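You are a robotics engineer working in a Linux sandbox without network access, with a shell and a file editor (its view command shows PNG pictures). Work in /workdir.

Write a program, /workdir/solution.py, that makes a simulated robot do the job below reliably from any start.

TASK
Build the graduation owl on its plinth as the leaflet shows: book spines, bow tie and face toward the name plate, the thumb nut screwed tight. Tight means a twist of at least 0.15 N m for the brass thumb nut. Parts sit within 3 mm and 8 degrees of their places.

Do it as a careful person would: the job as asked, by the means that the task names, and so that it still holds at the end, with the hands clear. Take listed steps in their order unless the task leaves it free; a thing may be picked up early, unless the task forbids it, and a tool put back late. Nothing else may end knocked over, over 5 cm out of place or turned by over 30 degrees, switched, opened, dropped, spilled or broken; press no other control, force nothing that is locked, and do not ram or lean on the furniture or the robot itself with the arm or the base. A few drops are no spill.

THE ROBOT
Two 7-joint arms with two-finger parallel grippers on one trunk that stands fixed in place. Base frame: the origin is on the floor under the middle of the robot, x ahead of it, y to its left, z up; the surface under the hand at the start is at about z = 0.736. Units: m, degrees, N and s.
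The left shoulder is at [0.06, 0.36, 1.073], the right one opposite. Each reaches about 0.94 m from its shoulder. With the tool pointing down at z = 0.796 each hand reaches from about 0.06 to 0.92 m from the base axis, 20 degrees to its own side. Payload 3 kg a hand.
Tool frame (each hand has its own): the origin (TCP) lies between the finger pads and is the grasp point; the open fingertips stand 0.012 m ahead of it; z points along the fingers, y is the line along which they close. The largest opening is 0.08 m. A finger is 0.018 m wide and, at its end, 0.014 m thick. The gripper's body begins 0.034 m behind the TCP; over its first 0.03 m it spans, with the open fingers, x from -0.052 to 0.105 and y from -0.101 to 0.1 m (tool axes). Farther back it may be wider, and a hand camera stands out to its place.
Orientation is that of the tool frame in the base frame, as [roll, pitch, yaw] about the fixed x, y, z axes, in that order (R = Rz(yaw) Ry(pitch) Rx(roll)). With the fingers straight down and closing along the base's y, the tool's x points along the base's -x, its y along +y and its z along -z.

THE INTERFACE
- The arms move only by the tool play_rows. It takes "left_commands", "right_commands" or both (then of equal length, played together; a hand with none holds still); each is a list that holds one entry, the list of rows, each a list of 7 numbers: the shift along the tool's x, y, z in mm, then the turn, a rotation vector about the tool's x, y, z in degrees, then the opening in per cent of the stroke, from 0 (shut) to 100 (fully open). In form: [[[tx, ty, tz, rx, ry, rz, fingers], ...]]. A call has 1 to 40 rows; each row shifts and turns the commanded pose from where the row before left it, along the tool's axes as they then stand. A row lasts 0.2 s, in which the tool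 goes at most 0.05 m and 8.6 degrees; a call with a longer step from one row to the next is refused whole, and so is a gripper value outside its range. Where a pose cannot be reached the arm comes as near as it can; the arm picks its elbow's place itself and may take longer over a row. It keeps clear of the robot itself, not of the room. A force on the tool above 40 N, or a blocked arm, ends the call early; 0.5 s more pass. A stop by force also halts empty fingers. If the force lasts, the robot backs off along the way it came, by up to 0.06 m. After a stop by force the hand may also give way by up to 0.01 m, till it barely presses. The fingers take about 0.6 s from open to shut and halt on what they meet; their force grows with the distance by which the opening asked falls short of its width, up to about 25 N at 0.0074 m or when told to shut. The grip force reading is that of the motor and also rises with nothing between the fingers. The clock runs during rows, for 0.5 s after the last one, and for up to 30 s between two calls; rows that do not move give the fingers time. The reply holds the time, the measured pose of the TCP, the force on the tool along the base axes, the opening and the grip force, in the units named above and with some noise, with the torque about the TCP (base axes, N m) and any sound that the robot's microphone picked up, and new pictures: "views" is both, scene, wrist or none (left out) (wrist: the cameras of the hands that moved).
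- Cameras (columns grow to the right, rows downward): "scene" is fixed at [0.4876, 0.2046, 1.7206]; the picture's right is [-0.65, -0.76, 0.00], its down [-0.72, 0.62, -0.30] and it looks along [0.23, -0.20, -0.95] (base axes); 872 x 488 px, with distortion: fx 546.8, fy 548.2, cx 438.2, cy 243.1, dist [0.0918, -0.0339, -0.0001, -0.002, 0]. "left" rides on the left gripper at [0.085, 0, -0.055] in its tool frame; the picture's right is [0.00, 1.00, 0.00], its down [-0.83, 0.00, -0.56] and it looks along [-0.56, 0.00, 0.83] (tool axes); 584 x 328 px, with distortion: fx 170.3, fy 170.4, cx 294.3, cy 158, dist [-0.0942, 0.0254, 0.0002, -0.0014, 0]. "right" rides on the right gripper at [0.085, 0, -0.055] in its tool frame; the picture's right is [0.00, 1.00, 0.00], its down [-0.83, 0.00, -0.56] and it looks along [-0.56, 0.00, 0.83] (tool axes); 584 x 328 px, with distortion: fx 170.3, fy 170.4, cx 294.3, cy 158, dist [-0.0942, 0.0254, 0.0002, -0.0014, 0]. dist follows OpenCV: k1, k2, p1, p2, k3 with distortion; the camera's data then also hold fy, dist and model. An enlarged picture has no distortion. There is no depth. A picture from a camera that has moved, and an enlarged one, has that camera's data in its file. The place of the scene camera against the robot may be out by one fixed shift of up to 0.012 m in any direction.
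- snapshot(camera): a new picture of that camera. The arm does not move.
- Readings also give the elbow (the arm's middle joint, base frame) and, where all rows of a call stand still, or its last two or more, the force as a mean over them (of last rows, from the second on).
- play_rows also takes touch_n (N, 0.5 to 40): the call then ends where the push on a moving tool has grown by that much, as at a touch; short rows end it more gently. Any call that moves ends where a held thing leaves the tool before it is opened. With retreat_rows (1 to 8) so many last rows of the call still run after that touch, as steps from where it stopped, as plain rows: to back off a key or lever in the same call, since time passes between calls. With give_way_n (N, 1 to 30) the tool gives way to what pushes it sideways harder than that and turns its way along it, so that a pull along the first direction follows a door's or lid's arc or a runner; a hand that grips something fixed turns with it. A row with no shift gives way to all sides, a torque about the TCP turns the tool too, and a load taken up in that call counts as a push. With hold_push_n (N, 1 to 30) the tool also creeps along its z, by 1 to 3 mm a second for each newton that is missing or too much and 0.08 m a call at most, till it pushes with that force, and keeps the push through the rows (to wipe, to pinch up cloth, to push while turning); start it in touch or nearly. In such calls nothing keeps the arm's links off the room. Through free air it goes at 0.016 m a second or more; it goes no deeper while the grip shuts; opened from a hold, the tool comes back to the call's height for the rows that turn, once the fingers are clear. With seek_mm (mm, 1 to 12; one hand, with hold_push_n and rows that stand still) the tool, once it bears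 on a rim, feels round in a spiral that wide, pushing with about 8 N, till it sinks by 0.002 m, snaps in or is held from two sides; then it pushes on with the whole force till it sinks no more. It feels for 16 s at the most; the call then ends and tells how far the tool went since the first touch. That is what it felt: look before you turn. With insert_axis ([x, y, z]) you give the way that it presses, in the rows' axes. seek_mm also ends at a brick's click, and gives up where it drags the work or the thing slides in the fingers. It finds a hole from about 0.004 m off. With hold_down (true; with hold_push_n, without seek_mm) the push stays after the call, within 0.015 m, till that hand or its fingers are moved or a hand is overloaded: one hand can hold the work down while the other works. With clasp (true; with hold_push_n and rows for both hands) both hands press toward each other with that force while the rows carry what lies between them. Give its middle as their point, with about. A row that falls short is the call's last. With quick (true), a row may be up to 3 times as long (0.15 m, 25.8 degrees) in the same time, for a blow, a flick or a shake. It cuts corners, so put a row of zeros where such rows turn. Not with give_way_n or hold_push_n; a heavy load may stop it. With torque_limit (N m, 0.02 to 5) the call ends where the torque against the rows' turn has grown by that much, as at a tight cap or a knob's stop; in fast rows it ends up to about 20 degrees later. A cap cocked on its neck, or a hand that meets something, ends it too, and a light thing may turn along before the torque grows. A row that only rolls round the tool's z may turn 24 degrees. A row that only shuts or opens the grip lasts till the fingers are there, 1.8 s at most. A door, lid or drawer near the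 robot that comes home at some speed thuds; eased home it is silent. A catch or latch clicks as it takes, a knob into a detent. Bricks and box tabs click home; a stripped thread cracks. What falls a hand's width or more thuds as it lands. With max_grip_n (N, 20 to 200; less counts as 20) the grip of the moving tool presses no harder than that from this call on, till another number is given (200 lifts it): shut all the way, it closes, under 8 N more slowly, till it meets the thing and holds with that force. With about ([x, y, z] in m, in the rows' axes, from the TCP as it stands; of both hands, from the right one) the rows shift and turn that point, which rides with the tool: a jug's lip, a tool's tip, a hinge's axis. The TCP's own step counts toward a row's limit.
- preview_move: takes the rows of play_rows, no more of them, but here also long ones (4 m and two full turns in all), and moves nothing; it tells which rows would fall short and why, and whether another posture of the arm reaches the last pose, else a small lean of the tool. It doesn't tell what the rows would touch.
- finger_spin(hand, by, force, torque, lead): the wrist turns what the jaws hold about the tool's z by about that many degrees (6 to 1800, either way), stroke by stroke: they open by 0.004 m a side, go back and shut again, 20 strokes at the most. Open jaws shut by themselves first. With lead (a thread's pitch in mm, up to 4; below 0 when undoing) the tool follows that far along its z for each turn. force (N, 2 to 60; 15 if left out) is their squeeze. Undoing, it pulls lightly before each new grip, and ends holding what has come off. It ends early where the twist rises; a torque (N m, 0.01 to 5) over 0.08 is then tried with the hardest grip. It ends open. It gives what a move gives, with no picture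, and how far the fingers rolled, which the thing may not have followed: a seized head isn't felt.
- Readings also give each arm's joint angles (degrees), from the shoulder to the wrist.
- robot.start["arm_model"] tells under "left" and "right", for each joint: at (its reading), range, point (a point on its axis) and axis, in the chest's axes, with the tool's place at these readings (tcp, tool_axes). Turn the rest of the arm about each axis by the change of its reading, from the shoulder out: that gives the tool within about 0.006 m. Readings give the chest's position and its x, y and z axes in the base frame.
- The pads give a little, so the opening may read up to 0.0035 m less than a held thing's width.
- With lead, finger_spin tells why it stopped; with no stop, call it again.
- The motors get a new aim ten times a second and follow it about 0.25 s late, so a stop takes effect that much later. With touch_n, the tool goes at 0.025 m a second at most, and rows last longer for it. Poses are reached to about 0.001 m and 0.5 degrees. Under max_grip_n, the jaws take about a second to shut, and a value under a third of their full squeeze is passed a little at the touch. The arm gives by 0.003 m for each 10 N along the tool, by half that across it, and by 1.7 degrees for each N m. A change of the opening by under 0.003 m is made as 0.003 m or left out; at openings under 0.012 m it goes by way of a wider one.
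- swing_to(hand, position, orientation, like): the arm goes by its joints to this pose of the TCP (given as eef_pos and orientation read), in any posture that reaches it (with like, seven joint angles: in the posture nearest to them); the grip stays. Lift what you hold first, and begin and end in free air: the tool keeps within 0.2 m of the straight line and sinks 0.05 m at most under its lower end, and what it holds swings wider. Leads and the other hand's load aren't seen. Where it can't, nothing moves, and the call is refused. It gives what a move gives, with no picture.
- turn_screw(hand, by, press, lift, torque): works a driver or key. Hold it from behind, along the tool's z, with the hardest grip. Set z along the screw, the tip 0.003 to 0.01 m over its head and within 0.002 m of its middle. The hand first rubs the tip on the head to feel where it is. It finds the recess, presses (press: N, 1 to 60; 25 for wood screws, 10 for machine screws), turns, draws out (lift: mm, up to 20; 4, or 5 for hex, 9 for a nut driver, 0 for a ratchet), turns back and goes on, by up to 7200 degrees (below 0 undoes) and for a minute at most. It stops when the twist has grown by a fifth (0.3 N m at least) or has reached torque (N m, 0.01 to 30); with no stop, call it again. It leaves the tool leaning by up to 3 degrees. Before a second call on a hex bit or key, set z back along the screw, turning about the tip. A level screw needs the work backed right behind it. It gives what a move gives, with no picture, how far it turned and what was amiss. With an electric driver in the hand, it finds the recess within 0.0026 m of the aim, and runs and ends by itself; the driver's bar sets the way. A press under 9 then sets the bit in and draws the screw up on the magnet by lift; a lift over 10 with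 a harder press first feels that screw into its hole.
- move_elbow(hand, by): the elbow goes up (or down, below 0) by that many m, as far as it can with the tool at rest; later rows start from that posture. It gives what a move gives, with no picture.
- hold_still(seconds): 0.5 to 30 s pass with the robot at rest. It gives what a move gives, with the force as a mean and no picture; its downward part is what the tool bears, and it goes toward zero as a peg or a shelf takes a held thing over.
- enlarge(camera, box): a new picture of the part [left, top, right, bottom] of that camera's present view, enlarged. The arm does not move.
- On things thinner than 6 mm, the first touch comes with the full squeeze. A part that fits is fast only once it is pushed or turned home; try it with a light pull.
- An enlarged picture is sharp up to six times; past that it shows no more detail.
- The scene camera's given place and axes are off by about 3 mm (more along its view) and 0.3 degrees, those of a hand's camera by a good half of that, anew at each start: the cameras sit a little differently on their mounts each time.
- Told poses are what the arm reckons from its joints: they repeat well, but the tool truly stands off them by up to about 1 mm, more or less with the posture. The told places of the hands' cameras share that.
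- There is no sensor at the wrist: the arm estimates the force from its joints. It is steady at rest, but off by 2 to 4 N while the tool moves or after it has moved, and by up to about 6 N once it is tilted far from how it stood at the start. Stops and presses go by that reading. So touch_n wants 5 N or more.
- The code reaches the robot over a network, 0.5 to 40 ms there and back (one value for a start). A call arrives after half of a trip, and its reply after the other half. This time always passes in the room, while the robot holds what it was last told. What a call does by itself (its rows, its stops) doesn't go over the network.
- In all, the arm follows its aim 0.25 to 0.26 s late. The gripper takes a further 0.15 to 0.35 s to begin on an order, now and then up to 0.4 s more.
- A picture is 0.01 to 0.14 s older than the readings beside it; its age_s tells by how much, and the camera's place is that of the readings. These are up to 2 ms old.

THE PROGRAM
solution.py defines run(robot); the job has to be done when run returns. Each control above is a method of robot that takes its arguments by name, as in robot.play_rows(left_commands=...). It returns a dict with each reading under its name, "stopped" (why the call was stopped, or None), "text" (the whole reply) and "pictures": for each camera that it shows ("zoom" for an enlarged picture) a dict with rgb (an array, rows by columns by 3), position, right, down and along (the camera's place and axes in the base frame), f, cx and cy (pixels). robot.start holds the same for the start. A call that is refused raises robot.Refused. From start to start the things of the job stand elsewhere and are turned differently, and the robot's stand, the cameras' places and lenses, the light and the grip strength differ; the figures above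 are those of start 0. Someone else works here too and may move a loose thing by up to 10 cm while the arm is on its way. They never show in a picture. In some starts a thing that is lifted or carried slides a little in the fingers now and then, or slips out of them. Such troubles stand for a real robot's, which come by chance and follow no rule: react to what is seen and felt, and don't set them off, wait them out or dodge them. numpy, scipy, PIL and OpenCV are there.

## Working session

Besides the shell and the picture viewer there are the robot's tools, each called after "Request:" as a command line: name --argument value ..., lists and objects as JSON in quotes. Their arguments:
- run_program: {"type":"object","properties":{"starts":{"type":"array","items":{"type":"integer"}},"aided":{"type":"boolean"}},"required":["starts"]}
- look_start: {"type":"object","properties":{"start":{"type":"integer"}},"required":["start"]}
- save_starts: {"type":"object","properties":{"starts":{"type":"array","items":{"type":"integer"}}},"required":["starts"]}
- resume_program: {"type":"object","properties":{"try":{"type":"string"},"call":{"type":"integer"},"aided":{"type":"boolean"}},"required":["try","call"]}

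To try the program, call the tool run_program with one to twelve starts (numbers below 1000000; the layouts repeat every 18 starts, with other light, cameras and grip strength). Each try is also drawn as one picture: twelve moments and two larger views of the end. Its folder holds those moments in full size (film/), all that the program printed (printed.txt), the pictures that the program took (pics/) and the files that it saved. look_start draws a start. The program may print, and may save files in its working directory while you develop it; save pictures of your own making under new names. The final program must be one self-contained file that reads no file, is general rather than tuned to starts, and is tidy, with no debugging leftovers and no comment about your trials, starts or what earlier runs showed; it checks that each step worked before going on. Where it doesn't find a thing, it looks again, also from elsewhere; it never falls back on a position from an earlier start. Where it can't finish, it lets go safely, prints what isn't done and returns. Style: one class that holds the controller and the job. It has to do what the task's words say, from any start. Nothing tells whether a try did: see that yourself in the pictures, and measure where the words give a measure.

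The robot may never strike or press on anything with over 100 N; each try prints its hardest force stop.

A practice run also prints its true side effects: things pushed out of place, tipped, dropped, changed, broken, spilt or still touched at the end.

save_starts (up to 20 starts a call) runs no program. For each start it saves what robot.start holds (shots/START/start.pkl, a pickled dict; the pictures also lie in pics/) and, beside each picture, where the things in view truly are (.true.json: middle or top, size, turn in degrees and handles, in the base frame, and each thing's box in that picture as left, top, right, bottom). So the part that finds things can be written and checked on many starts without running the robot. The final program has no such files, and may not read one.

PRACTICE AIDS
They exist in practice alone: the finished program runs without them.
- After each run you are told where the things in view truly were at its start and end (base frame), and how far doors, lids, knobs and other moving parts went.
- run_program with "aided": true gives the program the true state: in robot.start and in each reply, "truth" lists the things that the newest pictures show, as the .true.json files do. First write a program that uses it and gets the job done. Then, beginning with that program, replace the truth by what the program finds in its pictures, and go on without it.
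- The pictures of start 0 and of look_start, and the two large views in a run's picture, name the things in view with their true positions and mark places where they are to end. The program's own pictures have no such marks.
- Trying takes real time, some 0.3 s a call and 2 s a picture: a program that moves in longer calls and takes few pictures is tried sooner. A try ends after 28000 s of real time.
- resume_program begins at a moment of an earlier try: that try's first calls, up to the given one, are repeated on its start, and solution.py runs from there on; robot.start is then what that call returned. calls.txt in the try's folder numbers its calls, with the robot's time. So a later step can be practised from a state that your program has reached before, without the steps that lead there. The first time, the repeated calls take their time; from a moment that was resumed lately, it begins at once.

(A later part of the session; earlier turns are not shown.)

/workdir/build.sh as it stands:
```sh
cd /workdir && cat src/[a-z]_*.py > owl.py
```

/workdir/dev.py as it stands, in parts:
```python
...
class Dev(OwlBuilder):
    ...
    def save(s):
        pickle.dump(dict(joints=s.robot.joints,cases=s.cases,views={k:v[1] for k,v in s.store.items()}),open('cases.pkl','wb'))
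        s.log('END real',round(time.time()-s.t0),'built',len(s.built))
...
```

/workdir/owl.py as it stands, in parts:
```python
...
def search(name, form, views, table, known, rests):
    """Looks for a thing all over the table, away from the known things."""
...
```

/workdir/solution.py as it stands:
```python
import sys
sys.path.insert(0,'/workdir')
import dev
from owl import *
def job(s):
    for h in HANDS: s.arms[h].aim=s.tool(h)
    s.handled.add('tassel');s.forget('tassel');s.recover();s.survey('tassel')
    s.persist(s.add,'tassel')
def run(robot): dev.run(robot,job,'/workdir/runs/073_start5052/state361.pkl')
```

```bash
cd /workdir && export OMP_NUM_THREADS=1; (cd tmp; python3 sim.py plain 0 4; ); python3 -m pyflakes owl.py 2>&1 | head; awk 'length>120' owl.py | head; python3 - <<'E'
import ast,re,collections
s=open('/workdir/owl.py').read();t=ast.parse(s)
names=[n.name for n in ast.walk(t) if isinstance(n,ast.FunctionDef)]+[x.id for n in t.body if isinstance(n,ast.Assign) for tg in n.targets for x in ast.walk(tg) if isinstance(x,ast.Name)]
print('unused',[n for n in names if len(re.findall(r'\b'+n+r'\b',s))<2])
print([l for l in s.split('\n') if re.search(r'truth|open\(|pickle|trial|earlier run|start \d|TODO|debug',l)])
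E
sed -n 60,348p src/a_geom.py | grep -v "^$" | head -150
```

```text
4 33s red4 gre13_ gre2 blu5 bod3 win3 sec16h sec3 pli1_(590.0,55.0,737.6 y-165.0 t0.0) col9 hea1 mor2 tas2 nut20_ nut0
python3.13: No module named pyflakes
unused ['__init__']
[]
def turn(axis, degrees=1.0):
    pose = np.eye(4)
    pose[:3, :3] = cv2.Rodrigues(np.radians(degrees) * np.asarray(axis, float))[0]
    return pose
def rotvec(pose):
    return Rotation.from_matrix(pose[..., :3, :3]).as_rotvec(degrees=True)
def gap(a, b):
    """Distance and angle between two poses."""
    cosine = ((a[..., :3, :3] * b[..., :3, :3]).sum((-1, -2)) - 1) / 2
    return (norm(a[..., :3, 3] - b[..., :3, 3], axis=-1),
            np.degrees(np.arccos(np.clip(cosine, -1, 1))))
def near(a, b, distance, degrees):
    way, angle = gap(a, b)
    return (way < distance) & (angle < degrees)
def blend(a, b, share):
    pose = a @ turn(rotvec(inv(a) @ b), share)
    pose[:3, 3] += share * (b[:3, 3] - a[:3, 3])
    return pose
def placed(pose, points):
    return points @ np.swapaxes(pose[..., :3, :3], -1, -2) + pose[..., None, :3, 3]
def unit(vectors):
    return vectors / np.sqrt(dot(vectors, vectors) + 1e-24)[..., None]
def dot(a, b):
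    return np.einsum("...i,...i", a, b)
def cross(a, b, ahead=np.array([1, 2, 0])):
    return (a * b.take(ahead, -1) - a.take(ahead, -1) * b).take(ahead, -1)
def level(pose):
    """The nearest upright pose."""
    return shift(*pose[:3, 3]) @ turn(Z, np.degrees(np.arctan2(pose[1, 0], pose[0, 0])))
# ---------------------------------------------------------------- shapes
def box(x, y, z):
    """Corners of a box; each side is a half width or a (low, high) pair."""
    return np.array(list(itertools.product(*[s if np.ndim(s) else (-s, s) for s in (x, y, z)])), float)
def lathe(profile, sides=24):
    """Points of a solid of revolution about z, from (radius, height) pairs."""
    angles = np.arange(sides) * 2 * np.pi / sides
    return np.array([(r * np.cos(a), r * np.sin(a), z) for r, z in profile for a in angles])
def solid(paint, points, pitch=1.5):
    """A convex solid: its planes, points all over its skin and, every pitch (0: none), a point on
    its edges with the edge's direction and the normals of the faces that meet there."""
    points = np.asarray(points, float) * MM
    hull = ConvexHull(points)
    faces, rim = hull.equations, []
    for face, (corners, neighbours) in enumerate(zip(hull.simplices, hull.neighbors)):
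        for k, other in enumerate(neighbours):
            if pitch and other > face and faces[face, :3] @ faces[other, :3] < 0.9999:
                a, b = points[np.delete(corners, k)]
                count = int(round(norm(b - a) / (pitch * MM)))
                rim += [(a + (b - a) * (i + 0.5) / count, unit(b - a), faces[face, :3], faces[other, :3])
                        for i in range(count)]
    skin, spacing = [], np.clip(np.ptp(points, axis=0).max() / 25, 2.5 * MM, 7 * MM)
    for corners in points[hull.simplices]:
        count = int(norm(corners - np.roll(corners, 1, 0), axis=1).max() / spacing) + 1
        i, j = np.tril_indices(count + 1)
        skin.append(np.c_[count - i, i - j, j] @ corners / count)
    planes = faces[np.unique(faces.round(5) + 0.0, axis=0, return_index=True)[1]]
    return Record(paint=PAINT[paint], corners=points[hull.vertices], planes=planes,
                  rim=np.reshape(rim, (-1, 4, 3)), skin=np.vstack(skin), volume=hull.volume)
def shape(*solids):
    corners = np.vstack([s.corners for s in solids])
    middle = (corners.min(0) + corners.max(0)) / 2
    return Record(solids=solids, corners=corners[ConvexHull(corners).vertices], middle=middle,
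                  radius=norm(corners - middle, axis=1).max(),
                  planes=np.vstack([s.planes for s in solids]).astype(np.float32),
                  ends=np.cumsum([0] + [len(s.planes) for s in solids]),
                  rim=np.vstack([s.rim for s in solids]), skin=np.vstack([s.skin for s in solids]))
def bore(height):
    """The square hole for the post, drawn as a plug."""
    return solid("hole", box(5.33, 5.33, (-0.05, height + 0.05)), 0.7)
def book_shape(paint, x, y):
    return shape(solid(paint, box(x, y, (14, 16))), solid(paint, box(x, y, (0, 2)), 4),
                 solid(paint, box(x, (-y, 2.7 - y), (2, 14))),
                 solid("pages", box(x - 1.5, (2.7 - y, y - 1.5), (2, 14)), 0), bore(16))
def body_shape():
    profile = [(20.5, 0), (24.9, 7), (26.8, 16), (27.5, 26), (26.3, 40), (23.1, 52)]
    radii, heights = np.transpose(profile)
    x, z = (lathe([(1, 0), (0.7, 0), (0.35, 0)], 16)[:, :2] * (18.8, 21.6) + (0, 26)).T
    belly = np.c_[x, -np.sqrt((np.interp(z, heights, radii) + 0.7) ** 2 - x ** 2), z]
    return shape(solid("indigo", lathe(profile, 32), 2), solid("belly", belly, 4), bore(52),
                 *[solid("orange", box(4.5, (-27, -18), (0, 5)) + 8.5 * side * X, 0) for side in (1, -1)],
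                 *[solid("hole", box(1.8, 5.3, (50, 52.05)) + SLOT * side * X, 0.7) for side in (1, -1)])
def head_shape():
    profile = [(19, 0), (25.2, 6), (27.4, 14), (27.5, 24), (26, 33), (20.1, 40)]
    eye = lathe([(11.5, -21), (11.5, -28.3)], 16)[:, [0, 2, 1]] + 22 * Z
    return shape(solid("indigo", lathe(profile, 32), 2), bore(40),
                 *[solid("eye", placed(turn(Z, 24 * side), eye), 3) for side in (1, -1)],
                 solid("orange", [(-4, -26, 15), (4, -26, 15), (0, -26, 8), (0, -34, 12)], 0))
def wing_shape():
    half = np.array([(2.1, 0.2), (11.9, 10.4), (17.9, 29.4), (13.5, 44.6), (10.5, 46.5)])
    outline = np.vstack([half, half * (-1, 1)])
    bevel = (outline - (0, 23)) * (0.953, 0.964) + (0, 23)
    plate = [(side * x, y, z) for side in (1, -1) for x, edge in ((2.6, outline), (3.4, bevel)) for y, z in edge]
    tab = np.vstack([box(1.5, 5, (32.6, BRIDGE)), box(0.9, 4.4, (29.5, 29.5))]) + TAB * X
    return shape(solid("tan", plate, 1), solid("tan", box((TAB - 1.5, -3.4), 5, (BRIDGE, 46.3)), 0.7),
                 solid("tan", tab, 0.7))
def collar_shape():
    loop = np.vstack([box((2.9, 2.9), (-27.5, -23.7), (3.9, 8.1)), box((14, 14), (-27.5, -23.7), (0, 12))])
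    return shape(solid("red", box(2.9, (-28.4, -13.3), (3.4, 8.6))), bore(12),
                 solid("white", lathe([(13.6, 0), (13.6, 12)], 32)),
                 *[solid("red", loop * (side, 1, 1)) for side in (1, -1)])
def board_shape():
    return shape(solid("black", box(27.9, 27.9, (12, 16))), solid("black", lathe([(18.5, 0), (18.5, 12)]), 3),
                 bore(16))
def tassel_shape():
    return shape(solid("brass", lathe([(10.4, 0), (10.4, 6)]), 1),
                 solid("any", lathe([(3.5, -0.05), (3.5, 6.05)], 16), 1),
                 solid("yellow", lathe([(2, 10), (2, 43)], 12)[:, [2, 1, 0]] + 3 * Z),
                 solid("yellow", lathe([(3, -5), (5.1, 3), (1.5, 5.5)], 12) + 46.5 * X, 3),
                 solid("yellow", lathe([(5.1, -26), (5.5, -9), (3, -5)], 12) + 46.5 * X, 3))
def nut_shape():
    return shape(solid("brass", lathe([(12.45, 0), (12.45, 10.9), (8.95, 14.9)]), 1),
                 solid("hole", lathe([(3.1, -0.05), (3.1, 10)], 16), 0.7))
def plinth_shape():
    return shape(solid("brown", box(54.7, 42.1, (0, 14)), 3), solid("plate", box(30, (-43, -42), (1.5, 12)), 0),
                 solid("any", box(5, 5, (14, 176)), 3),
                 solid("any", np.vstack([box(5, 5, (176, 176)), box(2.8, 2.8, (180, 180))]), 1),
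                 solid("brass", lathe([(2.95, 180), (2.95, 195.6), (2, POST)], 16), 0.7))
def stand_shape():
    towers = [np.array((SLOT * side, -30, 0)) for side in (1, -1)]
    return shape(solid("wood", box(37.3, 64.6, (0, 8.5)), 3), solid("wood", box(22.5, (-41.8, -18.2), (8.5, 40)), 3),
                 solid("wood", lathe([(8.9, 8.5), (8.9, 46)], 16) + (-20, 35, 0), 3),
                 *[solid("wood", box(5.95, 9.4, (40, 58)) + tower, 1) for tower in towers],
                 *[solid("any", box(2.9, 6.3, (57, 58.05)) + tower, 1) for tower in towers])
def leaflet_shape():
    return shape(solid("any", np.vstack([box(210, (0, 2), (0, 0)), box(210, (143, 145), (262, 262))]), 0))
@lru_cache(None)
def hand_shape(opening):
    """The gripper with its camera in the tool's axes, for an opening in millimetres."""
    y = opening / 2
    pad = box(9.5, (y, y + 14.5), (-6.5, 12))
    finger = np.vstack([box(10.5, (y + 8, y + 16), (-6, -6)), box(10.5, (y + 12, y + 26), (-34, -22))])
    pieces = [piece * (1, side, 1) for piece in (pad, finger) for side in (1, -1)] + [
        np.vstack([box(18, 102, (-34, -34)), box(29, 106, (-111, -100))]), box((-52, -28), 17, (-82, -46)),
        [(x, s, -z) for x, z in ((75, 63), (96, 51.5), (111, 70), (91, 83)) for s in (-14, 14)],
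        np.vstack([box((25, 25), 6, (-104, -91)), box((80, 80), 6, (-82, -71))]),
        lathe([(46, -111), (58, -165), (56, -265)], 12), box(22, (-95, -40), (-150, -112))]
    return shape(*[solid("any", piece, 0) for piece in pieces])
@lru_cache(None)
def fingers_shape(opening):
    """As much of the gripper as its own camera sees."""
    return shape(*hand_shape(opening).solids[:5])
def pad_shape(opening):
    """The faces of the two fingertips that the hand's camera sees, by which it is calibrated."""
    y = opening / 2
    form = shape(*[solid(paint, box((0, 9.8), (y + a, y + b), (-6.4, 9.1)) * (1, side, 1), 0.5)
                   for side in (1, -1) for paint, a, b in (("pad", 0, 9.3), ("steel", 9.3, 14.2))])
    x, across, z = form.rim[:, 0].T / MM
    form.rim = form.rim[(x > 9.7) & (abs(across) > y + 2) & (z > -5)]
    return form
def matter(form):
```

```bash
cd /workdir && sh build.sh && grep -c "tried all round\|lies on something else\|totals\[k\]" owl.py && cp owl.py solution.py && python3 -c "import solution; print('imports fine')" && rm -rf tmp/src_076 && cp -r src tmp/src_076 && ls runs | tail -3 && sed -n '/    def spin(self/,/    def spin_down/p' solution.py
```

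```text
3
imports fine
074_start5050
074_start5053
075_start5052
    def spin(self, hand, **how):
        """Spins the nut. The hand and the owl may creep over the table together as it does."""
        before = self.tool(hand)
        self.reading = self.robot.finger_spin(hand=hand, force=15, **how)
        self.arms[hand].aim, self.arms[hand].jaws = self.tool(hand), 36
        for name in ("plinth", "nut"):
            self.note(name, shift(*(self.tool(hand) - before)[:2, 3]) @ self.known[name])
        if self.opening(hand) < 20:
            self.arms[hand].jaws = self.opening(hand)
            self.miss("nut")

    def spin_down(self, hand):
```

```bash
cd /workdir && grep -rh "finger_spin\|SPIN\|spin" runs/0{0,1,2,3}*/printed.txt runs/0{0,1,2,3,4,5}*/log.txt 2>/dev/null | grep -i "open\| op[0-9]" | cut -c1-220 | head -12
```

```text
   4 1304  SPY spin  col0 hea0 mor1 tas2 nut-33 h97 T1 err[0.1 -1 op35.9 (692.6,8.2,944.2 y-131.5 t179.9)
   9 1320  SPY spin  col0 hea0 mor1 tas2 nut-34 h97 T1 err[-0.0 - op35.9 (691.8,7.5,944.1 y-133.3 t179.9)
  25 1363  SPY spin  col0 hea0 mor0 tas2 nut94 h97 T1 err[2.3 -0. op38.2 (691.8,7.3,944.0 y149.3 t179.7)
  45 1400  SPY spin  col0 hea0 mor0 tas-25 nut-30 h97 T-20 err[2. op36.9 (693.5,7.7,944.4 y142.7 t179.9)
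  50 1416  SPY spin  col0 hea0 mor0 tas-25 nut-33 h97 T-25 err[-0 op35.9 (690.3,10.1,944.2 y140.5 t180.0)
  66 1449  SPY spin  col0 hea0 mor1 tas-24 nut102 h97 T-26 err[-0 op38.2 (691.5,10.5,945.4 y-115.3 t179.8)
  86 1483  SPY spin  col0 hea-1 mor0 tas-21 nut-38 h97 T-20 err[- op38.0 (690.9,8.2,944.4 y129.0 t179.9)
  91 1499  SPY spin  col0 hea-1 mor0 tas-21 nut-38 h97 T-21 err[- op35.9 (690.9,8.2,944.5 y128.6 t179.9)
```

```bash
cd /workdir && sed -i 's/        if self.opening(hand) < 20:/        if self.opening(hand) < 21.5:/' src/f_job.py && sh build.sh && cp owl.py solution.py && grep -n "< 21.5" solution.py && cp src/f_job.py tmp/src_076/ && python3 -c "import solution" && md5sum solution.py
```

```text
1926:        if self.opening(hand) < 21.5:
2cd93d5c0b3989de00325d4cf66a5f52  solution.py
```

Request:
run_program --starts '[6012,6013,6014,6015,6016,6017,6018,6019,6020,6021,6022,6023]'

```text
start 6012: the program ran to its end; ended at 1333 s after 658 calls; force stops 0; side effects: none; picture: runs/076_start6012/film.png
truly, at the start (base frame, m): owl plinth middle [0.622, 0.128, 0.829], turned -21.0 degrees; red wooden book middle [0.65, 0.334, 0.738], turned -7.0 degrees; green wooden book middle [0.62, 0.43, 0.738], turned 68.0 degrees; blue wooden book middle [0.794, 0.216, 0.738], turned 156.0 degrees; owl body middle [0.749, 0.319, 0.756], turned 13.0 degrees; owl wing middle [0.836, -0.153, 0.754], turned 24.0 degrees; owl wing middle [0.809, -0.086, 0.754], turned -113.0 degrees; bow tie collar middle [0.615, -0.148, 0.736], turned -14.0 degrees; owl head middle [0.813, 0.086, 0.75], turned -18.0 degrees; mortarboard middle [0.845, -0.052, 0.738], turned -77.0 degrees; gold tassel middle [0.661, -0.033, 0.766], turned -113.0 degrees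; brass thumb nut middle [0.734, 0.11, 0.738], turned -4.0 degrees; crayon box middle [0.578, -0.231, 0.743], turned -97.0 degrees; raisin box middle [0.571, -0.326, 0.743], turned -94.0 degrees; wing stand middle [0.629, -0.019, 0.759], turned -113.0 degrees; sticker box middle [0.564, -0.421, 0.743], turned -91.0 degrees
truly, at the end (base frame, m): owl plinth middle [0.678, 0.265, 0.829], turned 60.0 degrees; red wooden book middle [0.678, 0.265, 0.752], turned 60.0 degrees; green wooden book middle [0.678, 0.265, 0.768], turned 60.0 degrees; blue wooden book middle [0.678, 0.264, 0.784], turned 61.0 degrees; owl body middle [0.678, 0.264, 0.818], turned 60.0 degrees; owl wing middle [0.69, 0.286, 0.824], turned 60.0 degrees; owl wing middle [0.665, 0.243, 0.824], turned -121.0 degrees; bow tie collar middle [0.684, 0.261, 0.85], turned 57.0 degrees; owl head middle [0.68, 0.263, 0.876], turned 55.0 degrees; mortarboard middle [0.678, 0.265, 0.904], turned -34.0 degrees; gold tassel middle [0.693, 0.279, 0.902], turned 42.0 degrees; brass thumb nut middle [0.678, 0.265, 0.925], turned 163.0 degrees; sticker box middle [0.564, -0.421, 0.743], turned -91.0 degrees; raisin box middle [0.571, -0.326, 0.743], turned -94.0 degrees; crayon box middle [0.578, -0.231, 0.743], turned -97.0 degrees
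The owl is built and its nut is tight.

start 6013: the program ran to its end; ended at 1500 s after 796 calls; force stops 0; side effects: none; picture: runs/076_start6013/film.png
truly, at the start (base frame, m): owl plinth middle [0.763, -0.004, 0.831], turned -94.0 degrees; red wooden book middle [0.643, 0.145, 0.741], turned -93.0 degrees; green wooden book middle [0.63, 0.041, 0.741], turned -137.0 degrees; blue wooden book middle [0.732, 0.128, 0.741], turned 101.0 degrees; owl body middle [0.822, 0.158, 0.759], turned -12.0 degrees; owl wing middle [0.845, -0.069, 0.756], turned 77.0 degrees; owl wing middle [0.688, 0.209, 0.756], turned 39.0 degrees; bow tie collar middle [0.629, -0.238, 0.739], turned -156.0 degrees; owl head middle [0.847, 0.25, 0.753], turned 83.0 degrees; mortarboard middle [0.811, -0.124, 0.741], turned -105.0 degrees; gold tassel middle [0.652, -0.115, 0.769], turned -122.0 degrees; brass thumb nut middle [0.841, 0.082, 0.74], turned -54.0 degrees; crayon box middle [0.569, -0.372, 0.746], turned -97.0 degrees; wing stand middle [0.622, -0.096, 0.762], turned -122.0 degrees; raisin box middle [0.562, -0.467, 0.746], turned -94.0 degrees; sticker box middle [0.556, -0.561, 0.746], turned -91.0 degrees
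truly, at the end (base frame, m): owl plinth middle [0.74, -0.04, 0.831], turned -99.0 degrees; red wooden book middle [0.74, -0.04, 0.755], turned -99.0 degrees; green wooden book middle [0.74, -0.04, 0.771], turned -99.0 degrees; blue wooden book middle [0.74, -0.04, 0.787], turned -95.0 degrees; owl body middle [0.74, -0.04, 0.821], turned -100.0 degrees; owl wing middle [0.736, -0.065, 0.826], turned -100.0 degrees; owl wing middle [0.744, -0.016, 0.826], turned 81.0 degrees; bow tie collar middle [0.733, -0.039, 0.853], turned -100.0 degrees; owl head middle [0.737, -0.04, 0.879], turned -101.0 degrees; mortarboard middle [0.74, -0.04, 0.907], turned 169.0 degrees; gold tassel middle [0.732, -0.059, 0.904], turned -116.0 degrees; brass thumb nut middle [0.74, -0.04, 0.928], turned 40.0 degrees; crayon box middle [0.569, -0.372, 0.746], turned -97.0 degrees; raisin box middle [0.562, -0.467, 0.746], turned -94.0 degrees; sticker box middle [0.556, -0.561, 0.746], turned -91.0 degrees
Trouble: the green book has slipped out of the hand.
Trouble: the blue book has slipped out of the hand.
Trouble: the body has slipped out of the hand.
The owl is built and its nut is tight.

start 6014: the program ran to its end; ended at 1286 s after 668 calls; force stops 0; side effects: none; picture: runs/076_start6014/film.png
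truly, at the start (base frame, m): owl plinth middle [0.776, 0.243, 0.844], turned 93.0 degrees; red wooden book middle [0.66, 0.286, 0.754], turned 133.0 degrees; green wooden book middle [0.883, 0.474, 0.754], turned 125.0 degrees; blue wooden book middle [0.64, 0.146, 0.754], turned 166.0 degrees; owl body middle [0.645, 0.415, 0.772], turned -173.0 degrees; owl wing middle [0.634, -0.069, 0.769], turned 151.0 degrees; owl wing middle [0.856, 0.266, 0.769], turned 139.0 degrees; bow tie collar middle [0.772, 0.11, 0.752], turned -43.0 degrees; owl head middle [0.743, 0.417, 0.766], turned 99.0 degrees; mortarboard middle [0.797, -0.052, 0.754], turned 114.0 degrees; gold tassel middle [0.675, 0.045, 0.782], turned -80.0 degrees; brass thumb nut middle [0.841, 0.114, 0.753], turned 67.0 degrees; crayon box middle [0.63, -0.215, 0.759], turned -87.0 degrees; wing stand middle [0.64, 0.04, 0.775], turned -80.0 degrees; raisin box middle [0.641, -0.309, 0.759], turned -84.0 degrees; sticker box middle [0.651, -0.404, 0.759], turned -81.0 degrees
truly, at the end (base frame, m): owl plinth middle [0.609, 0.208, 0.844], turned -90.0 degrees; red wooden book middle [0.609, 0.208, 0.768], turned -90.0 degrees; green wooden book middle [0.609, 0.208, 0.784], turned -90.0 degrees; blue wooden book middle [0.609, 0.208, 0.8], turned -90.0 degrees; owl body middle [0.609, 0.208, 0.834], turned -90.0 degrees; owl wing middle [0.608, 0.184, 0.839], turned -91.0 degrees; owl wing middle [0.608, 0.233, 0.839], turned 90.0 degrees; bow tie collar middle [0.601, 0.208, 0.866], turned -92.0 degrees; owl head middle [0.606, 0.208, 0.892], turned -94.0 degrees; mortarboard middle [0.609, 0.208, 0.92], turned -4.0 degrees; gold tassel middle [0.601, 0.189, 0.918], turned -110.0 degrees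; brass thumb nut middle [0.609, 0.208, 0.941], turned 116.0 degrees; raisin box middle [0.641, -0.309, 0.759], turned -84.0 degrees; sticker box middle [0.651, -0.404, 0.759], turned -81.0 degrees; crayon box middle [0.63, -0.215, 0.759], turned -87.0 degrees
Trouble: the mortarboard is not where it was.
The owl is built and its nut is tight.

start 6015: the program ran to its end; ended at 1197 s after 621 calls; force stops 0; side effects: none; picture: runs/076_start6015/film.png
truly, at the start (base frame, m): owl plinth middle [0.798, 0.076, 0.835], turned -137.0 degrees; red wooden book middle [0.566, 0.146, 0.744], turned 162.0 degrees; green wooden book middle [0.612, 0.325, 0.744], turned 8.0 degrees; blue wooden book middle [0.688, 0.214, 0.744], turned -164.0 degrees; owl body middle [0.813, 0.243, 0.762], turned 137.0 degrees; owl wing middle [0.558, -0.056, 0.744], turned -78.0 degrees; owl wing middle [0.533, -0.157, 0.76], turned 30.0 degrees; bow tie collar middle [0.577, 0.027, 0.742], turned -171.0 degrees; owl head middle [0.672, 0.117, 0.756], turned -174.0 degrees; mortarboard middle [0.777, -0.091, 0.744], turned -20.0 degrees; gold tassel middle [0.688, -0.086, 0.772], turned -78.0 degrees; brass thumb nut middle [0.555, -0.11, 0.744], turned -78.0 degrees; crayon box middle [0.584, -0.342, 0.749], turned -90.0 degrees; raisin box middle [0.588, -0.436, 0.749], turned -87.0 degrees; wing stand middle [0.654, -0.093, 0.765], turned -78.0 degrees; sticker box middle [0.592, -0.531, 0.749], turned -84.0 degrees
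truly, at the end (base frame, m): owl plinth middle [0.74, 0.221, 0.835], turned -86.0 degrees; red wooden book middle [0.74, 0.221, 0.758], turned -87.0 degrees; green wooden book middle [0.74, 0.221, 0.774], turned -87.0 degrees; blue wooden book middle [0.74, 0.221, 0.79], turned -87.0 degrees; owl body middle [0.74, 0.221, 0.824], turned -87.0 degrees; owl wing middle [0.738, 0.246, 0.83], turned 93.0 degrees; owl wing middle [0.741, 0.196, 0.83], turned -87.0 degrees; bow tie collar middle [0.732, 0.221, 0.856], turned -88.0 degrees; owl head middle [0.737, 0.221, 0.882], turned -88.0 degrees; mortarboard middle [0.74, 0.221, 0.91], turned -89.0 degrees; gold tassel middle [0.735, 0.201, 0.908], turned -104.0 degrees; brass thumb nut middle [0.74, 0.221, 0.931], turned -11.0 degrees; crayon box middle [0.584, -0.342, 0.749], turned -90.0 degrees; raisin box middle [0.588, -0.436, 0.749], turned -87.0 degrees; sticker box middle [0.592, -0.531, 0.749], turned -84.0 degrees
The owl is built and its nut is tight.

start 6016: the program ran to its end; ended at 1255 s after 653 calls; force stops 0; side effects: none; picture: runs/076_start6016/film.png
truly, at the start (base frame, m): owl plinth middle [0.764, 0.04, 0.844], turned -80.0 degrees; red wooden book middle [0.605, 0.215, 0.754], turned -107.0 degrees; green wooden book middle [0.7, 0.327, 0.754], turned 124.0 degrees; blue wooden book middle [0.722, 0.203, 0.754], turned -75.0 degrees; owl body middle [0.818, 0.236, 0.772], turned -149.0 degrees; owl wing middle [0.572, 0.023, 0.769], turned 84.0 degrees; owl wing middle [0.664, 0.111, 0.769], turned 168.0 degrees; bow tie collar middle [0.86, -0.059, 0.752], turned -166.0 degrees; owl head middle [0.817, 0.15, 0.766], turned 2.0 degrees; mortarboard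 middle [0.807, -0.171, 0.754], turned -42.0 degrees; gold tassel middle [0.698, -0.13, 0.782], turned -106.0 degrees; brass thumb nut middle [0.851, 0.045, 0.753], turned 151.0 degrees; wing stand middle [0.665, -0.119, 0.775], turned -106.0 degrees; crayon box middle [0.62, -0.343, 0.759], turned -89.0 degrees; raisin box middle [0.627, -0.438, 0.759], turned -86.0 degrees; sticker box middle [0.634, -0.533, 0.759], turned -83.0 degrees
truly, at the end (base frame, m): owl plinth middle [0.657, 0.261, 0.844], turned -104.0 degrees; red wooden book middle [0.658, 0.261, 0.768], turned -104.0 degrees; green wooden book middle [0.657, 0.262, 0.784], turned -104.0 degrees; blue wooden book middle [0.658, 0.262, 0.8], turned -104.0 degrees; owl body middle [0.657, 0.262, 0.834], turned -104.0 degrees; owl wing middle [0.663, 0.286, 0.839], turned 76.0 degrees; owl wing middle [0.651, 0.238, 0.839], turned -104.0 degrees; bow tie collar middle [0.65, 0.264, 0.865], turned -105.0 degrees; owl head middle [0.655, 0.263, 0.891], turned -105.0 degrees; mortarboard middle [0.658, 0.262, 0.919], turned 165.0 degrees; gold tassel middle [0.646, 0.244, 0.917], turned -123.0 degrees; brass thumb nut middle [0.657, 0.261, 0.941], turned 174.0 degrees; crayon box middle [0.62, -0.343, 0.759], turned -89.0 degrees; raisin box middle [0.627, -0.438, 0.759], turned -86.0 degrees; sticker box middle [0.634, -0.533, 0.759], turned -83.0 degrees
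The owl is built and its nut is tight.

start 6017: the program ran to its end; ended at 1171 s after 581 calls; force stops 0; side effects: none; picture: runs/076_start6017/film.png
truly, at the start (base frame, m): owl plinth middle [0.829, 0.19, 0.831], turned 121.0 degrees; red wooden book middle [0.621, 0.284, 0.74], turned 83.0 degrees; green wooden book middle [0.885, 0.49, 0.74], turned 16.0 degrees; blue wooden book middle [0.743, 0.407, 0.74], turned 140.0 degrees; owl body middle [0.618, 0.509, 0.758], turned -3.0 degrees; owl wing middle [0.561, -0.127, 0.756], turned 67.0 degrees; owl wing middle [0.618, 0.339, 0.756], turned 51.0 degrees; bow tie collar middle [0.744, -0.093, 0.738], turned 45.0 degrees; owl head middle [0.859, 0.024, 0.752], turned -175.0 degrees; mortarboard middle [0.595, 0.173, 0.74], turned -135.0 degrees; gold tassel middle [0.667, 0.054, 0.768], turned -69.0 degrees; brass thumb nut middle [0.682, -0.076, 0.74], turned 174.0 degrees; wing stand middle [0.634, 0.042, 0.761], turned -69.0 degrees; crayon box middle [0.6, -0.199, 0.745], turned -91.0 degrees; raisin box middle [0.603, -0.294, 0.745], turned -88.0 degrees
truly, at the end (base frame, m): owl plinth middle [0.791, 0.195, 0.831], turned 51.0 degrees; red wooden book middle [0.791, 0.195, 0.754], turned 52.0 degrees; green wooden book middle [0.791, 0.195, 0.77], turned 51.0 degrees; blue wooden book middle [0.791, 0.195, 0.786], turned 51.0 degrees; owl body middle [0.791, 0.195, 0.82], turned 51.0 degrees; owl wing middle [0.775, 0.175, 0.826], turned -129.0 degrees; owl wing middle [0.806, 0.214, 0.826], turned 51.0 degrees; bow tie collar middle [0.796, 0.19, 0.852], turned 50.0 degrees; owl head middle [0.793, 0.193, 0.878], turned 50.0 degrees; mortarboard middle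 [0.791, 0.195, 0.906], turned -41.0 degrees; gold tassel middle [0.808, 0.207, 0.904], turned 33.0 degrees; brass thumb nut middle [0.791, 0.195, 0.928], turned 54.0 degrees; sticker box middle [0.607, -0.389, 0.745], turned -85.0 degrees; raisin box middle [0.603, -0.294, 0.745], turned -88.0 degrees; crayon box middle [0.6, -0.199, 0.745], turned -91.0 degrees
The owl is built and its nut is tight.

start 6018: the program ran to its end; ended at 1529 s after 795 calls; force stops 0; side effects: none; picture: runs/076_start6018/film.png
truly, at the start (base frame, m): owl plinth middle [0.796, 0.116, 0.847], turned -89.0 degrees; red wooden book middle [0.756, 0.258, 0.757], turned 59.0 degrees; green wooden book middle [0.821, 0.383, 0.757], turned -118.0 degrees; blue wooden book middle [0.885, 0.016, 0.757], turned 75.0 degrees; owl body middle [0.647, 0.285, 0.775], turned -15.0 degrees; owl wing middle [0.762, -0.054, 0.771], turned 144.0 degrees; owl wing middle [0.63, -0.102, 0.772], turned 70.0 degrees; bow tie collar middle [0.781, -0.166, 0.755], turned -115.0 degrees; owl head middle [0.884, 0.242, 0.769], turned 180.0 degrees; mortarboard middle [0.736, -0.089, 0.757], turned -117.0 degrees; gold tassel middle [0.685, 0.018, 0.785], turned -89.0 degrees; brass thumb nut middle [0.698, 0.176, 0.757], turned 75.0 degrees; crayon box middle [0.612, -0.254, 0.762], turned -96.0 degrees; raisin box middle [0.607, -0.349, 0.762], turned -93.0 degrees; sticker box middle [0.603, -0.444, 0.762], turned -90.0 degrees; wing stand middle [0.65, 0.019, 0.778], turned -89.0 degrees
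truly, at the end (base frame, m): owl plinth middle [0.645, 0.379, 0.847], turned -22.0 degrees; red wooden book middle [0.645, 0.38, 0.771], turned -23.0 degrees; green wooden book middle [0.645, 0.38, 0.787], turned -22.0 degrees; blue wooden book middle [0.645, 0.38, 0.803], turned -23.0 degrees; owl body middle [0.646, 0.379, 0.837], turned -23.0 degrees; owl wing middle [0.668, 0.37, 0.842], turned -23.0 degrees; owl wing middle [0.623, 0.389, 0.842], turned 157.0 degrees; bow tie collar middle [0.642, 0.373, 0.869], turned -24.0 degrees; owl head middle [0.644, 0.377, 0.895], turned -25.0 degrees; mortarboard middle [0.645, 0.379, 0.923], turned 155.0 degrees; gold tassel middle [0.661, 0.366, 0.921], turned -42.0 degrees; brass thumb nut middle [0.645, 0.379, 0.944], turned -154.0 degrees; raisin box middle [0.607, -0.349, 0.762], turned -93.0 degrees; sticker box middle [0.603, -0.444, 0.762], turned -90.0 degrees; crayon box middle [0.612, -0.254, 0.762], turned -96.0 degrees
Trouble: the collar has slipped out of the hand.
Trouble: the collar has slipped out of the hand.
The owl is built and its nut is tight.

start 6019: the program ran to its end; ended at 1329 s after 659 calls; force stops 0; side effects: none; picture: runs/076_start6019/film.png
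truly, at the start (base frame, m): owl plinth middle [0.787, 0.098, 0.83], turned -81.0 degrees; red wooden book middle [0.583, 0.225, 0.739], turned -3.0 degrees; green wooden book middle [0.617, 0.383, 0.739], turned 69.0 degrees; blue wooden book middle [0.623, 0.112, 0.739], turned -72.0 degrees; owl body middle [0.807, 0.403, 0.757], turned -129.0 degrees; owl wing middle [0.678, 0.195, 0.755], turned 84.0 degrees; owl wing middle [0.689, 0.147, 0.755], turned -49.0 degrees; bow tie collar middle [0.621, -0.177, 0.737], turned 37.0 degrees; owl head middle [0.789, 0.256, 0.751], turned 43.0 degrees; mortarboard middle [0.787, -0.137, 0.739], turned 35.0 degrees; gold tassel middle [0.739, -0.023, 0.767], turned -79.0 degrees; brass thumb nut middle [0.562, -0.06, 0.739], turned -22.0 degrees; crayon box middle [0.618, -0.26, 0.744], turned -86.0 degrees; wing stand middle [0.704, -0.029, 0.76], turned -79.0 degrees; raisin box middle [0.629, -0.355, 0.744], turned -83.0 degrees; sticker box middle [0.64, -0.449, 0.744], turned -80.0 degrees
truly, at the end (base frame, m): owl plinth middle [0.766, 0.133, 0.83], turned 44.0 degrees; red wooden book middle [0.766, 0.133, 0.753], turned 44.0 degrees; green wooden book middle [0.766, 0.133, 0.769], turned 44.0 degrees; blue wooden book middle [0.766, 0.133, 0.785], turned 44.0 degrees; owl body middle [0.766, 0.133, 0.819], turned 44.0 degrees; owl wing middle [0.749, 0.115, 0.825], turned -136.0 degrees; owl wing middle [0.784, 0.15, 0.825], turned 44.0 degrees; bow tie collar middle [0.772, 0.128, 0.851], turned 44.0 degrees; owl head middle [0.769, 0.131, 0.877], turned 43.0 degrees; mortarboard middle [0.766, 0.133, 0.905], turned 43.0 degrees; gold tassel middle [0.786, 0.141, 0.903], turned 20.0 degrees; brass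 thumb nut middle [0.766, 0.133, 0.927], turned 61.0 degrees; raisin box middle [0.629, -0.355, 0.744], turned -83.0 degrees; crayon box middle [0.618, -0.26, 0.744], turned -86.0 degrees; sticker box middle [0.64, -0.449, 0.744], turned -80.0 degrees
The owl is built and its nut is tight.

start 6020: the program ran to its end; ended at 1316 s after 614 calls; force stops 0; side effects: none; picture: runs/076_start6020/film.png
truly, at the start (base frame, m): owl plinth middle [0.779, 0.119, 0.839], turned -11.0 degrees; red wooden book middle [0.859, 0.408, 0.748], turned -110.0 degrees; green wooden book middle [0.709, 0.239, 0.748], turned -125.0 degrees; blue wooden book middle [0.589, 0.114, 0.748], turned 71.0 degrees; owl body middle [0.666, 0.359, 0.766], turned -101.0 degrees; owl wing middle [0.668, 0.085, 0.764], turned -88.0 degrees; owl wing middle [0.746, -0.073, 0.764], turned 175.0 degrees; bow tie collar middle [0.799, 0.008, 0.746], turned -72.0 degrees; owl head middle [0.878, 0.241, 0.76], turned -25.0 degrees; mortarboard middle [0.764, -0.113, 0.748], turned -49.0 degrees; gold tassel middle [0.668, -0.012, 0.776], turned -97.0 degrees; brass thumb nut middle [0.862, 0.03, 0.748], turned 44.0 degrees; crayon box middle [0.581, -0.217, 0.753], turned -96.0 degrees; raisin box middle [0.577, -0.312, 0.753], turned -93.0 degrees; sticker box middle [0.572, -0.407, 0.753], turned -90.0 degrees; wing stand middle [0.634, -0.006, 0.769], turned -97.0 degrees
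truly, at the end (base frame, m): owl plinth middle [0.782, 0.335, 0.839], turned 170.0 degrees; red wooden book middle [0.782, 0.336, 0.762], turned 170.0 degrees; green wooden book middle [0.782, 0.336, 0.778], turned 170.0 degrees; blue wooden book middle [0.782, 0.336, 0.794], turned 170.0 degrees; owl body middle [0.782, 0.336, 0.828], turned 170.0 degrees; owl wing middle [0.758, 0.34, 0.834], turned 170.0 degrees; owl wing middle [0.807, 0.332, 0.834], turned -10.0 degrees; bow tie collar middle [0.783, 0.343, 0.86], turned 169.0 degrees; owl head middle [0.783, 0.339, 0.886], turned 169.0 degrees; mortarboard middle [0.782, 0.336, 0.914], turned -11.0 degrees; gold tassel middle [0.764, 0.346, 0.912], turned 150.0 degrees; brass thumb nut middle [0.782, 0.335, 0.935], turned 119.0 degrees; sticker box middle [0.572, -0.407, 0.753], turned -90.0 degrees; raisin box middle [0.577, -0.312, 0.753], turned -93.0 degrees; crayon box middle [0.581, -0.217, 0.753], turned -96.0 degrees
The owl is built and its nut is tight.

start 6021: the program ran to its end; ended at 1291 s after 590 calls; force stops 0; side effects: none; picture: runs/076_start6021/film.png
truly, at the start (base frame, m): owl plinth middle [0.8, 0.178, 0.843], turned -136.0 degrees; red wooden book middle [0.554, 0.433, 0.753], turned 12.0 degrees; green wooden book middle [0.713, 0.283, 0.753], turned -176.0 degrees; blue wooden book middle [0.582, 0.283, 0.753], turned -82.0 degrees; owl body middle [0.666, 0.517, 0.771], turned -21.0 degrees; owl wing middle [0.669, 0.356, 0.768], turned 24.0 degrees; owl wing middle [0.774, 0.37, 0.768], turned -49.0 degrees; bow tie collar middle [0.616, 0.169, 0.751], turned 61.0 degrees; owl head middle [0.697, 0.432, 0.765], turned -3.0 degrees; mortarboard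 middle [0.763, 0.032, 0.753], turned 169.0 degrees; gold tassel middle [0.669, 0.067, 0.781], turned -96.0 degrees; brass thumb nut middle [0.669, -0.037, 0.752], turned -47.0 degrees; crayon box middle [0.601, -0.157, 0.758], turned -86.0 degrees; raisin box middle [0.612, -0.251, 0.758], turned -83.0 degrees; wing stand middle [0.635, 0.072, 0.774], turned -96.0 degrees; sticker box middle [0.623, -0.345, 0.758], turned -80.0 degrees
truly, at the end (base frame, m): owl plinth middle [0.77, 0.178, 0.843], turned -163.0 degrees; red wooden book middle [0.77, 0.178, 0.767], turned -163.0 degrees; green wooden book middle [0.77, 0.178, 0.783], turned -163.0 degrees; blue wooden book middle [0.77, 0.178, 0.799], turned -163.0 degrees; owl body middle [0.77, 0.179, 0.833], turned -164.0 degrees; owl wing middle [0.746, 0.172, 0.838], turned -164.0 degrees; owl wing middle [0.794, 0.186, 0.838], turned 16.0 degrees; bow tie collar middle [0.767, 0.186, 0.864], turned -165.0 degrees; owl head middle [0.769, 0.182, 0.89], turned -165.0 degrees; mortarboard middle [0.77, 0.179, 0.918], turned 105.0 degrees; gold tassel middle [0.749, 0.18, 0.916], turned 175.0 degrees; brass thumb nut middle [0.77, 0.178, 0.94], turned 102.0 degrees; sticker box middle [0.623, -0.345, 0.758], turned -80.0 degrees; raisin box middle [0.612, -0.251, 0.758], turned -83.0 degrees; crayon box middle [0.601, -0.157, 0.758], turned -86.0 degrees
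The owl is built and its nut is tight.

start 6022: the program ran to its end; ended at 1480 s after 787 calls; force stops 0; side effects: none; picture: runs/076_start6022/film.png
truly, at the start (base frame, m): owl plinth middle [0.585, 0.225, 0.83], turned 124.0 degrees; red wooden book middle [0.712, 0.18, 0.739], turned -90.0 degrees; green wooden book middle [0.611, 0.376, 0.739], turned 163.0 degrees; blue wooden book middle [0.796, 0.079, 0.739], turned -115.0 degrees; owl body middle [0.758, 0.358, 0.757], turned 98.0 degrees; owl wing middle [0.841, -0.026, 0.755], turned 39.0 degrees; owl wing middle [0.748, 0.266, 0.755], turned 31.0 degrees; bow tie collar middle [0.885, -0.155, 0.737], turned -72.0 degrees; owl head middle [0.803, 0.181, 0.751], turned 76.0 degrees; mortarboard middle [0.726, -0.126, 0.739], turned -115.0 degrees; gold tassel middle [0.686, -0.021, 0.767], turned -85.0 degrees; brass thumb nut middle [0.598, -0.105, 0.739], turned 78.0 degrees; crayon box middle [0.583, -0.245, 0.744], turned -92.0 degrees; wing stand middle [0.651, -0.023, 0.76], turned -85.0 degrees; raisin box middle [0.585, -0.34, 0.744], turned -89.0 degrees; sticker box middle [0.587, -0.435, 0.744], turned -86.0 degrees
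truly, at the end (base frame, m): owl plinth middle [0.59, 0.234, 0.83], turned 96.0 degrees; red wooden book middle [0.59, 0.234, 0.753], turned 96.0 degrees; green wooden book middle [0.591, 0.233, 0.769], turned 96.0 degrees; blue wooden book middle [0.591, 0.233, 0.785], turned 96.0 degrees; owl body middle [0.59, 0.234, 0.819], turned 96.0 degrees; owl wing middle [0.588, 0.259, 0.825], turned 96.0 degrees; owl wing middle [0.593, 0.209, 0.825], turned -84.0 degrees; bow tie collar middle [0.598, 0.234, 0.851], turned 95.0 degrees; owl head middle [0.593, 0.234, 0.877], turned 94.0 degrees; mortarboard middle [0.59, 0.234, 0.905], turned 4.0 degrees; gold tassel middle [0.596, 0.254, 0.903], turned 77.0 degrees; brass thumb nut middle [0.59, 0.234, 0.926], turned -38.0 degrees; raisin box middle [0.585, -0.34, 0.744], turned -89.0 degrees; sticker box middle [0.587, -0.435, 0.744], turned -86.0 degrees; crayon box middle [0.583, -0.245, 0.744], turned -92.0 degrees
Trouble: the red book has slipped out of the hand.
Trouble: the left forearm has no room.
The owl is built and its nut is tight.

start 6023: the program ran to its end; ended at 1390 s after 678 calls; force stops 0; side effects: none; picture: runs/076_start6023/film.png
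truly, at the start (base frame, m): owl plinth middle [0.643, -0.081, 0.842], turned 179.0 degrees; red wooden book middle [0.638, 0.092, 0.752], turned 120.0 degrees; green wooden book middle [0.622, 0.241, 0.752], turned -30.0 degrees; blue wooden book middle [0.901, 0.217, 0.752], turned -174.0 degrees; owl body middle [0.749, 0.214, 0.77], turned -100.0 degrees; owl wing middle [0.603, -0.245, 0.767], turned -171.0 degrees; owl wing middle [0.759, 0.031, 0.767], turned -106.0 degrees; bow tie collar middle [0.594, -0.341, 0.75], turned -97.0 degrees; owl head middle [0.805, -0.054, 0.764], turned -124.0 degrees; mortarboard middle [0.849, -0.302, 0.752], turned 167.0 degrees; gold tassel middle [0.704, -0.182, 0.78], turned -91.0 degrees; brass thumb nut middle [0.796, -0.189, 0.751], turned 130.0 degrees; wing stand middle [0.669, -0.18, 0.773], turned -91.0 degrees; crayon box middle [0.588, -0.408, 0.757], turned -95.0 degrees; raisin box middle [0.585, -0.503, 0.757], turned -92.0 degrees
truly, at the end (base frame, m): owl plinth middle [0.664, 0.082, 0.842], turned 26.0 degrees; red wooden book middle [0.664, 0.082, 0.766], turned 26.0 degrees; green wooden book middle [0.664, 0.082, 0.782], turned 26.0 degrees; blue wooden book middle [0.664, 0.082, 0.798], turned 26.0 degrees; owl body middle [0.664, 0.082, 0.832], turned 26.0 degrees; owl wing middle [0.686, 0.093, 0.837], turned 26.0 degrees; owl wing middle [0.642, 0.071, 0.837], turned -154.0 degrees; bow tie collar middle [0.667, 0.075, 0.864], turned 23.0 degrees; owl head middle [0.665, 0.08, 0.89], turned 26.0 degrees; mortarboard middle [0.664, 0.082, 0.918], turned -154.0 degrees; gold tassel middle [0.685, 0.086, 0.916], turned 8.0 degrees; brass thumb nut middle [0.664, 0.082, 0.939], turned -101.0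 degrees; crayon box middle [0.588, -0.408, 0.757], turned -95.0 degrees; raisin box middle [0.585, -0.503, 0.757], turned -92.0 degrees; sticker box middle [0.582, -0.598, 0.757], turned -89.0 degrees; wing stand middle [0.669, -0.18, 0.773], turned -91.0 degrees
Trouble: the green book is not where it was.
The owl is built and its nut is tight.
```

```bash
cd /workdir && python3 -c "
from PIL import Image
im=Image.open('runs/076_start6013/film.png');print(im.size);w,h=im.size
im.resize((1400,int(h*1400/w))).save('tmp/m.png')"
```

```text
(1280, 1000)
```

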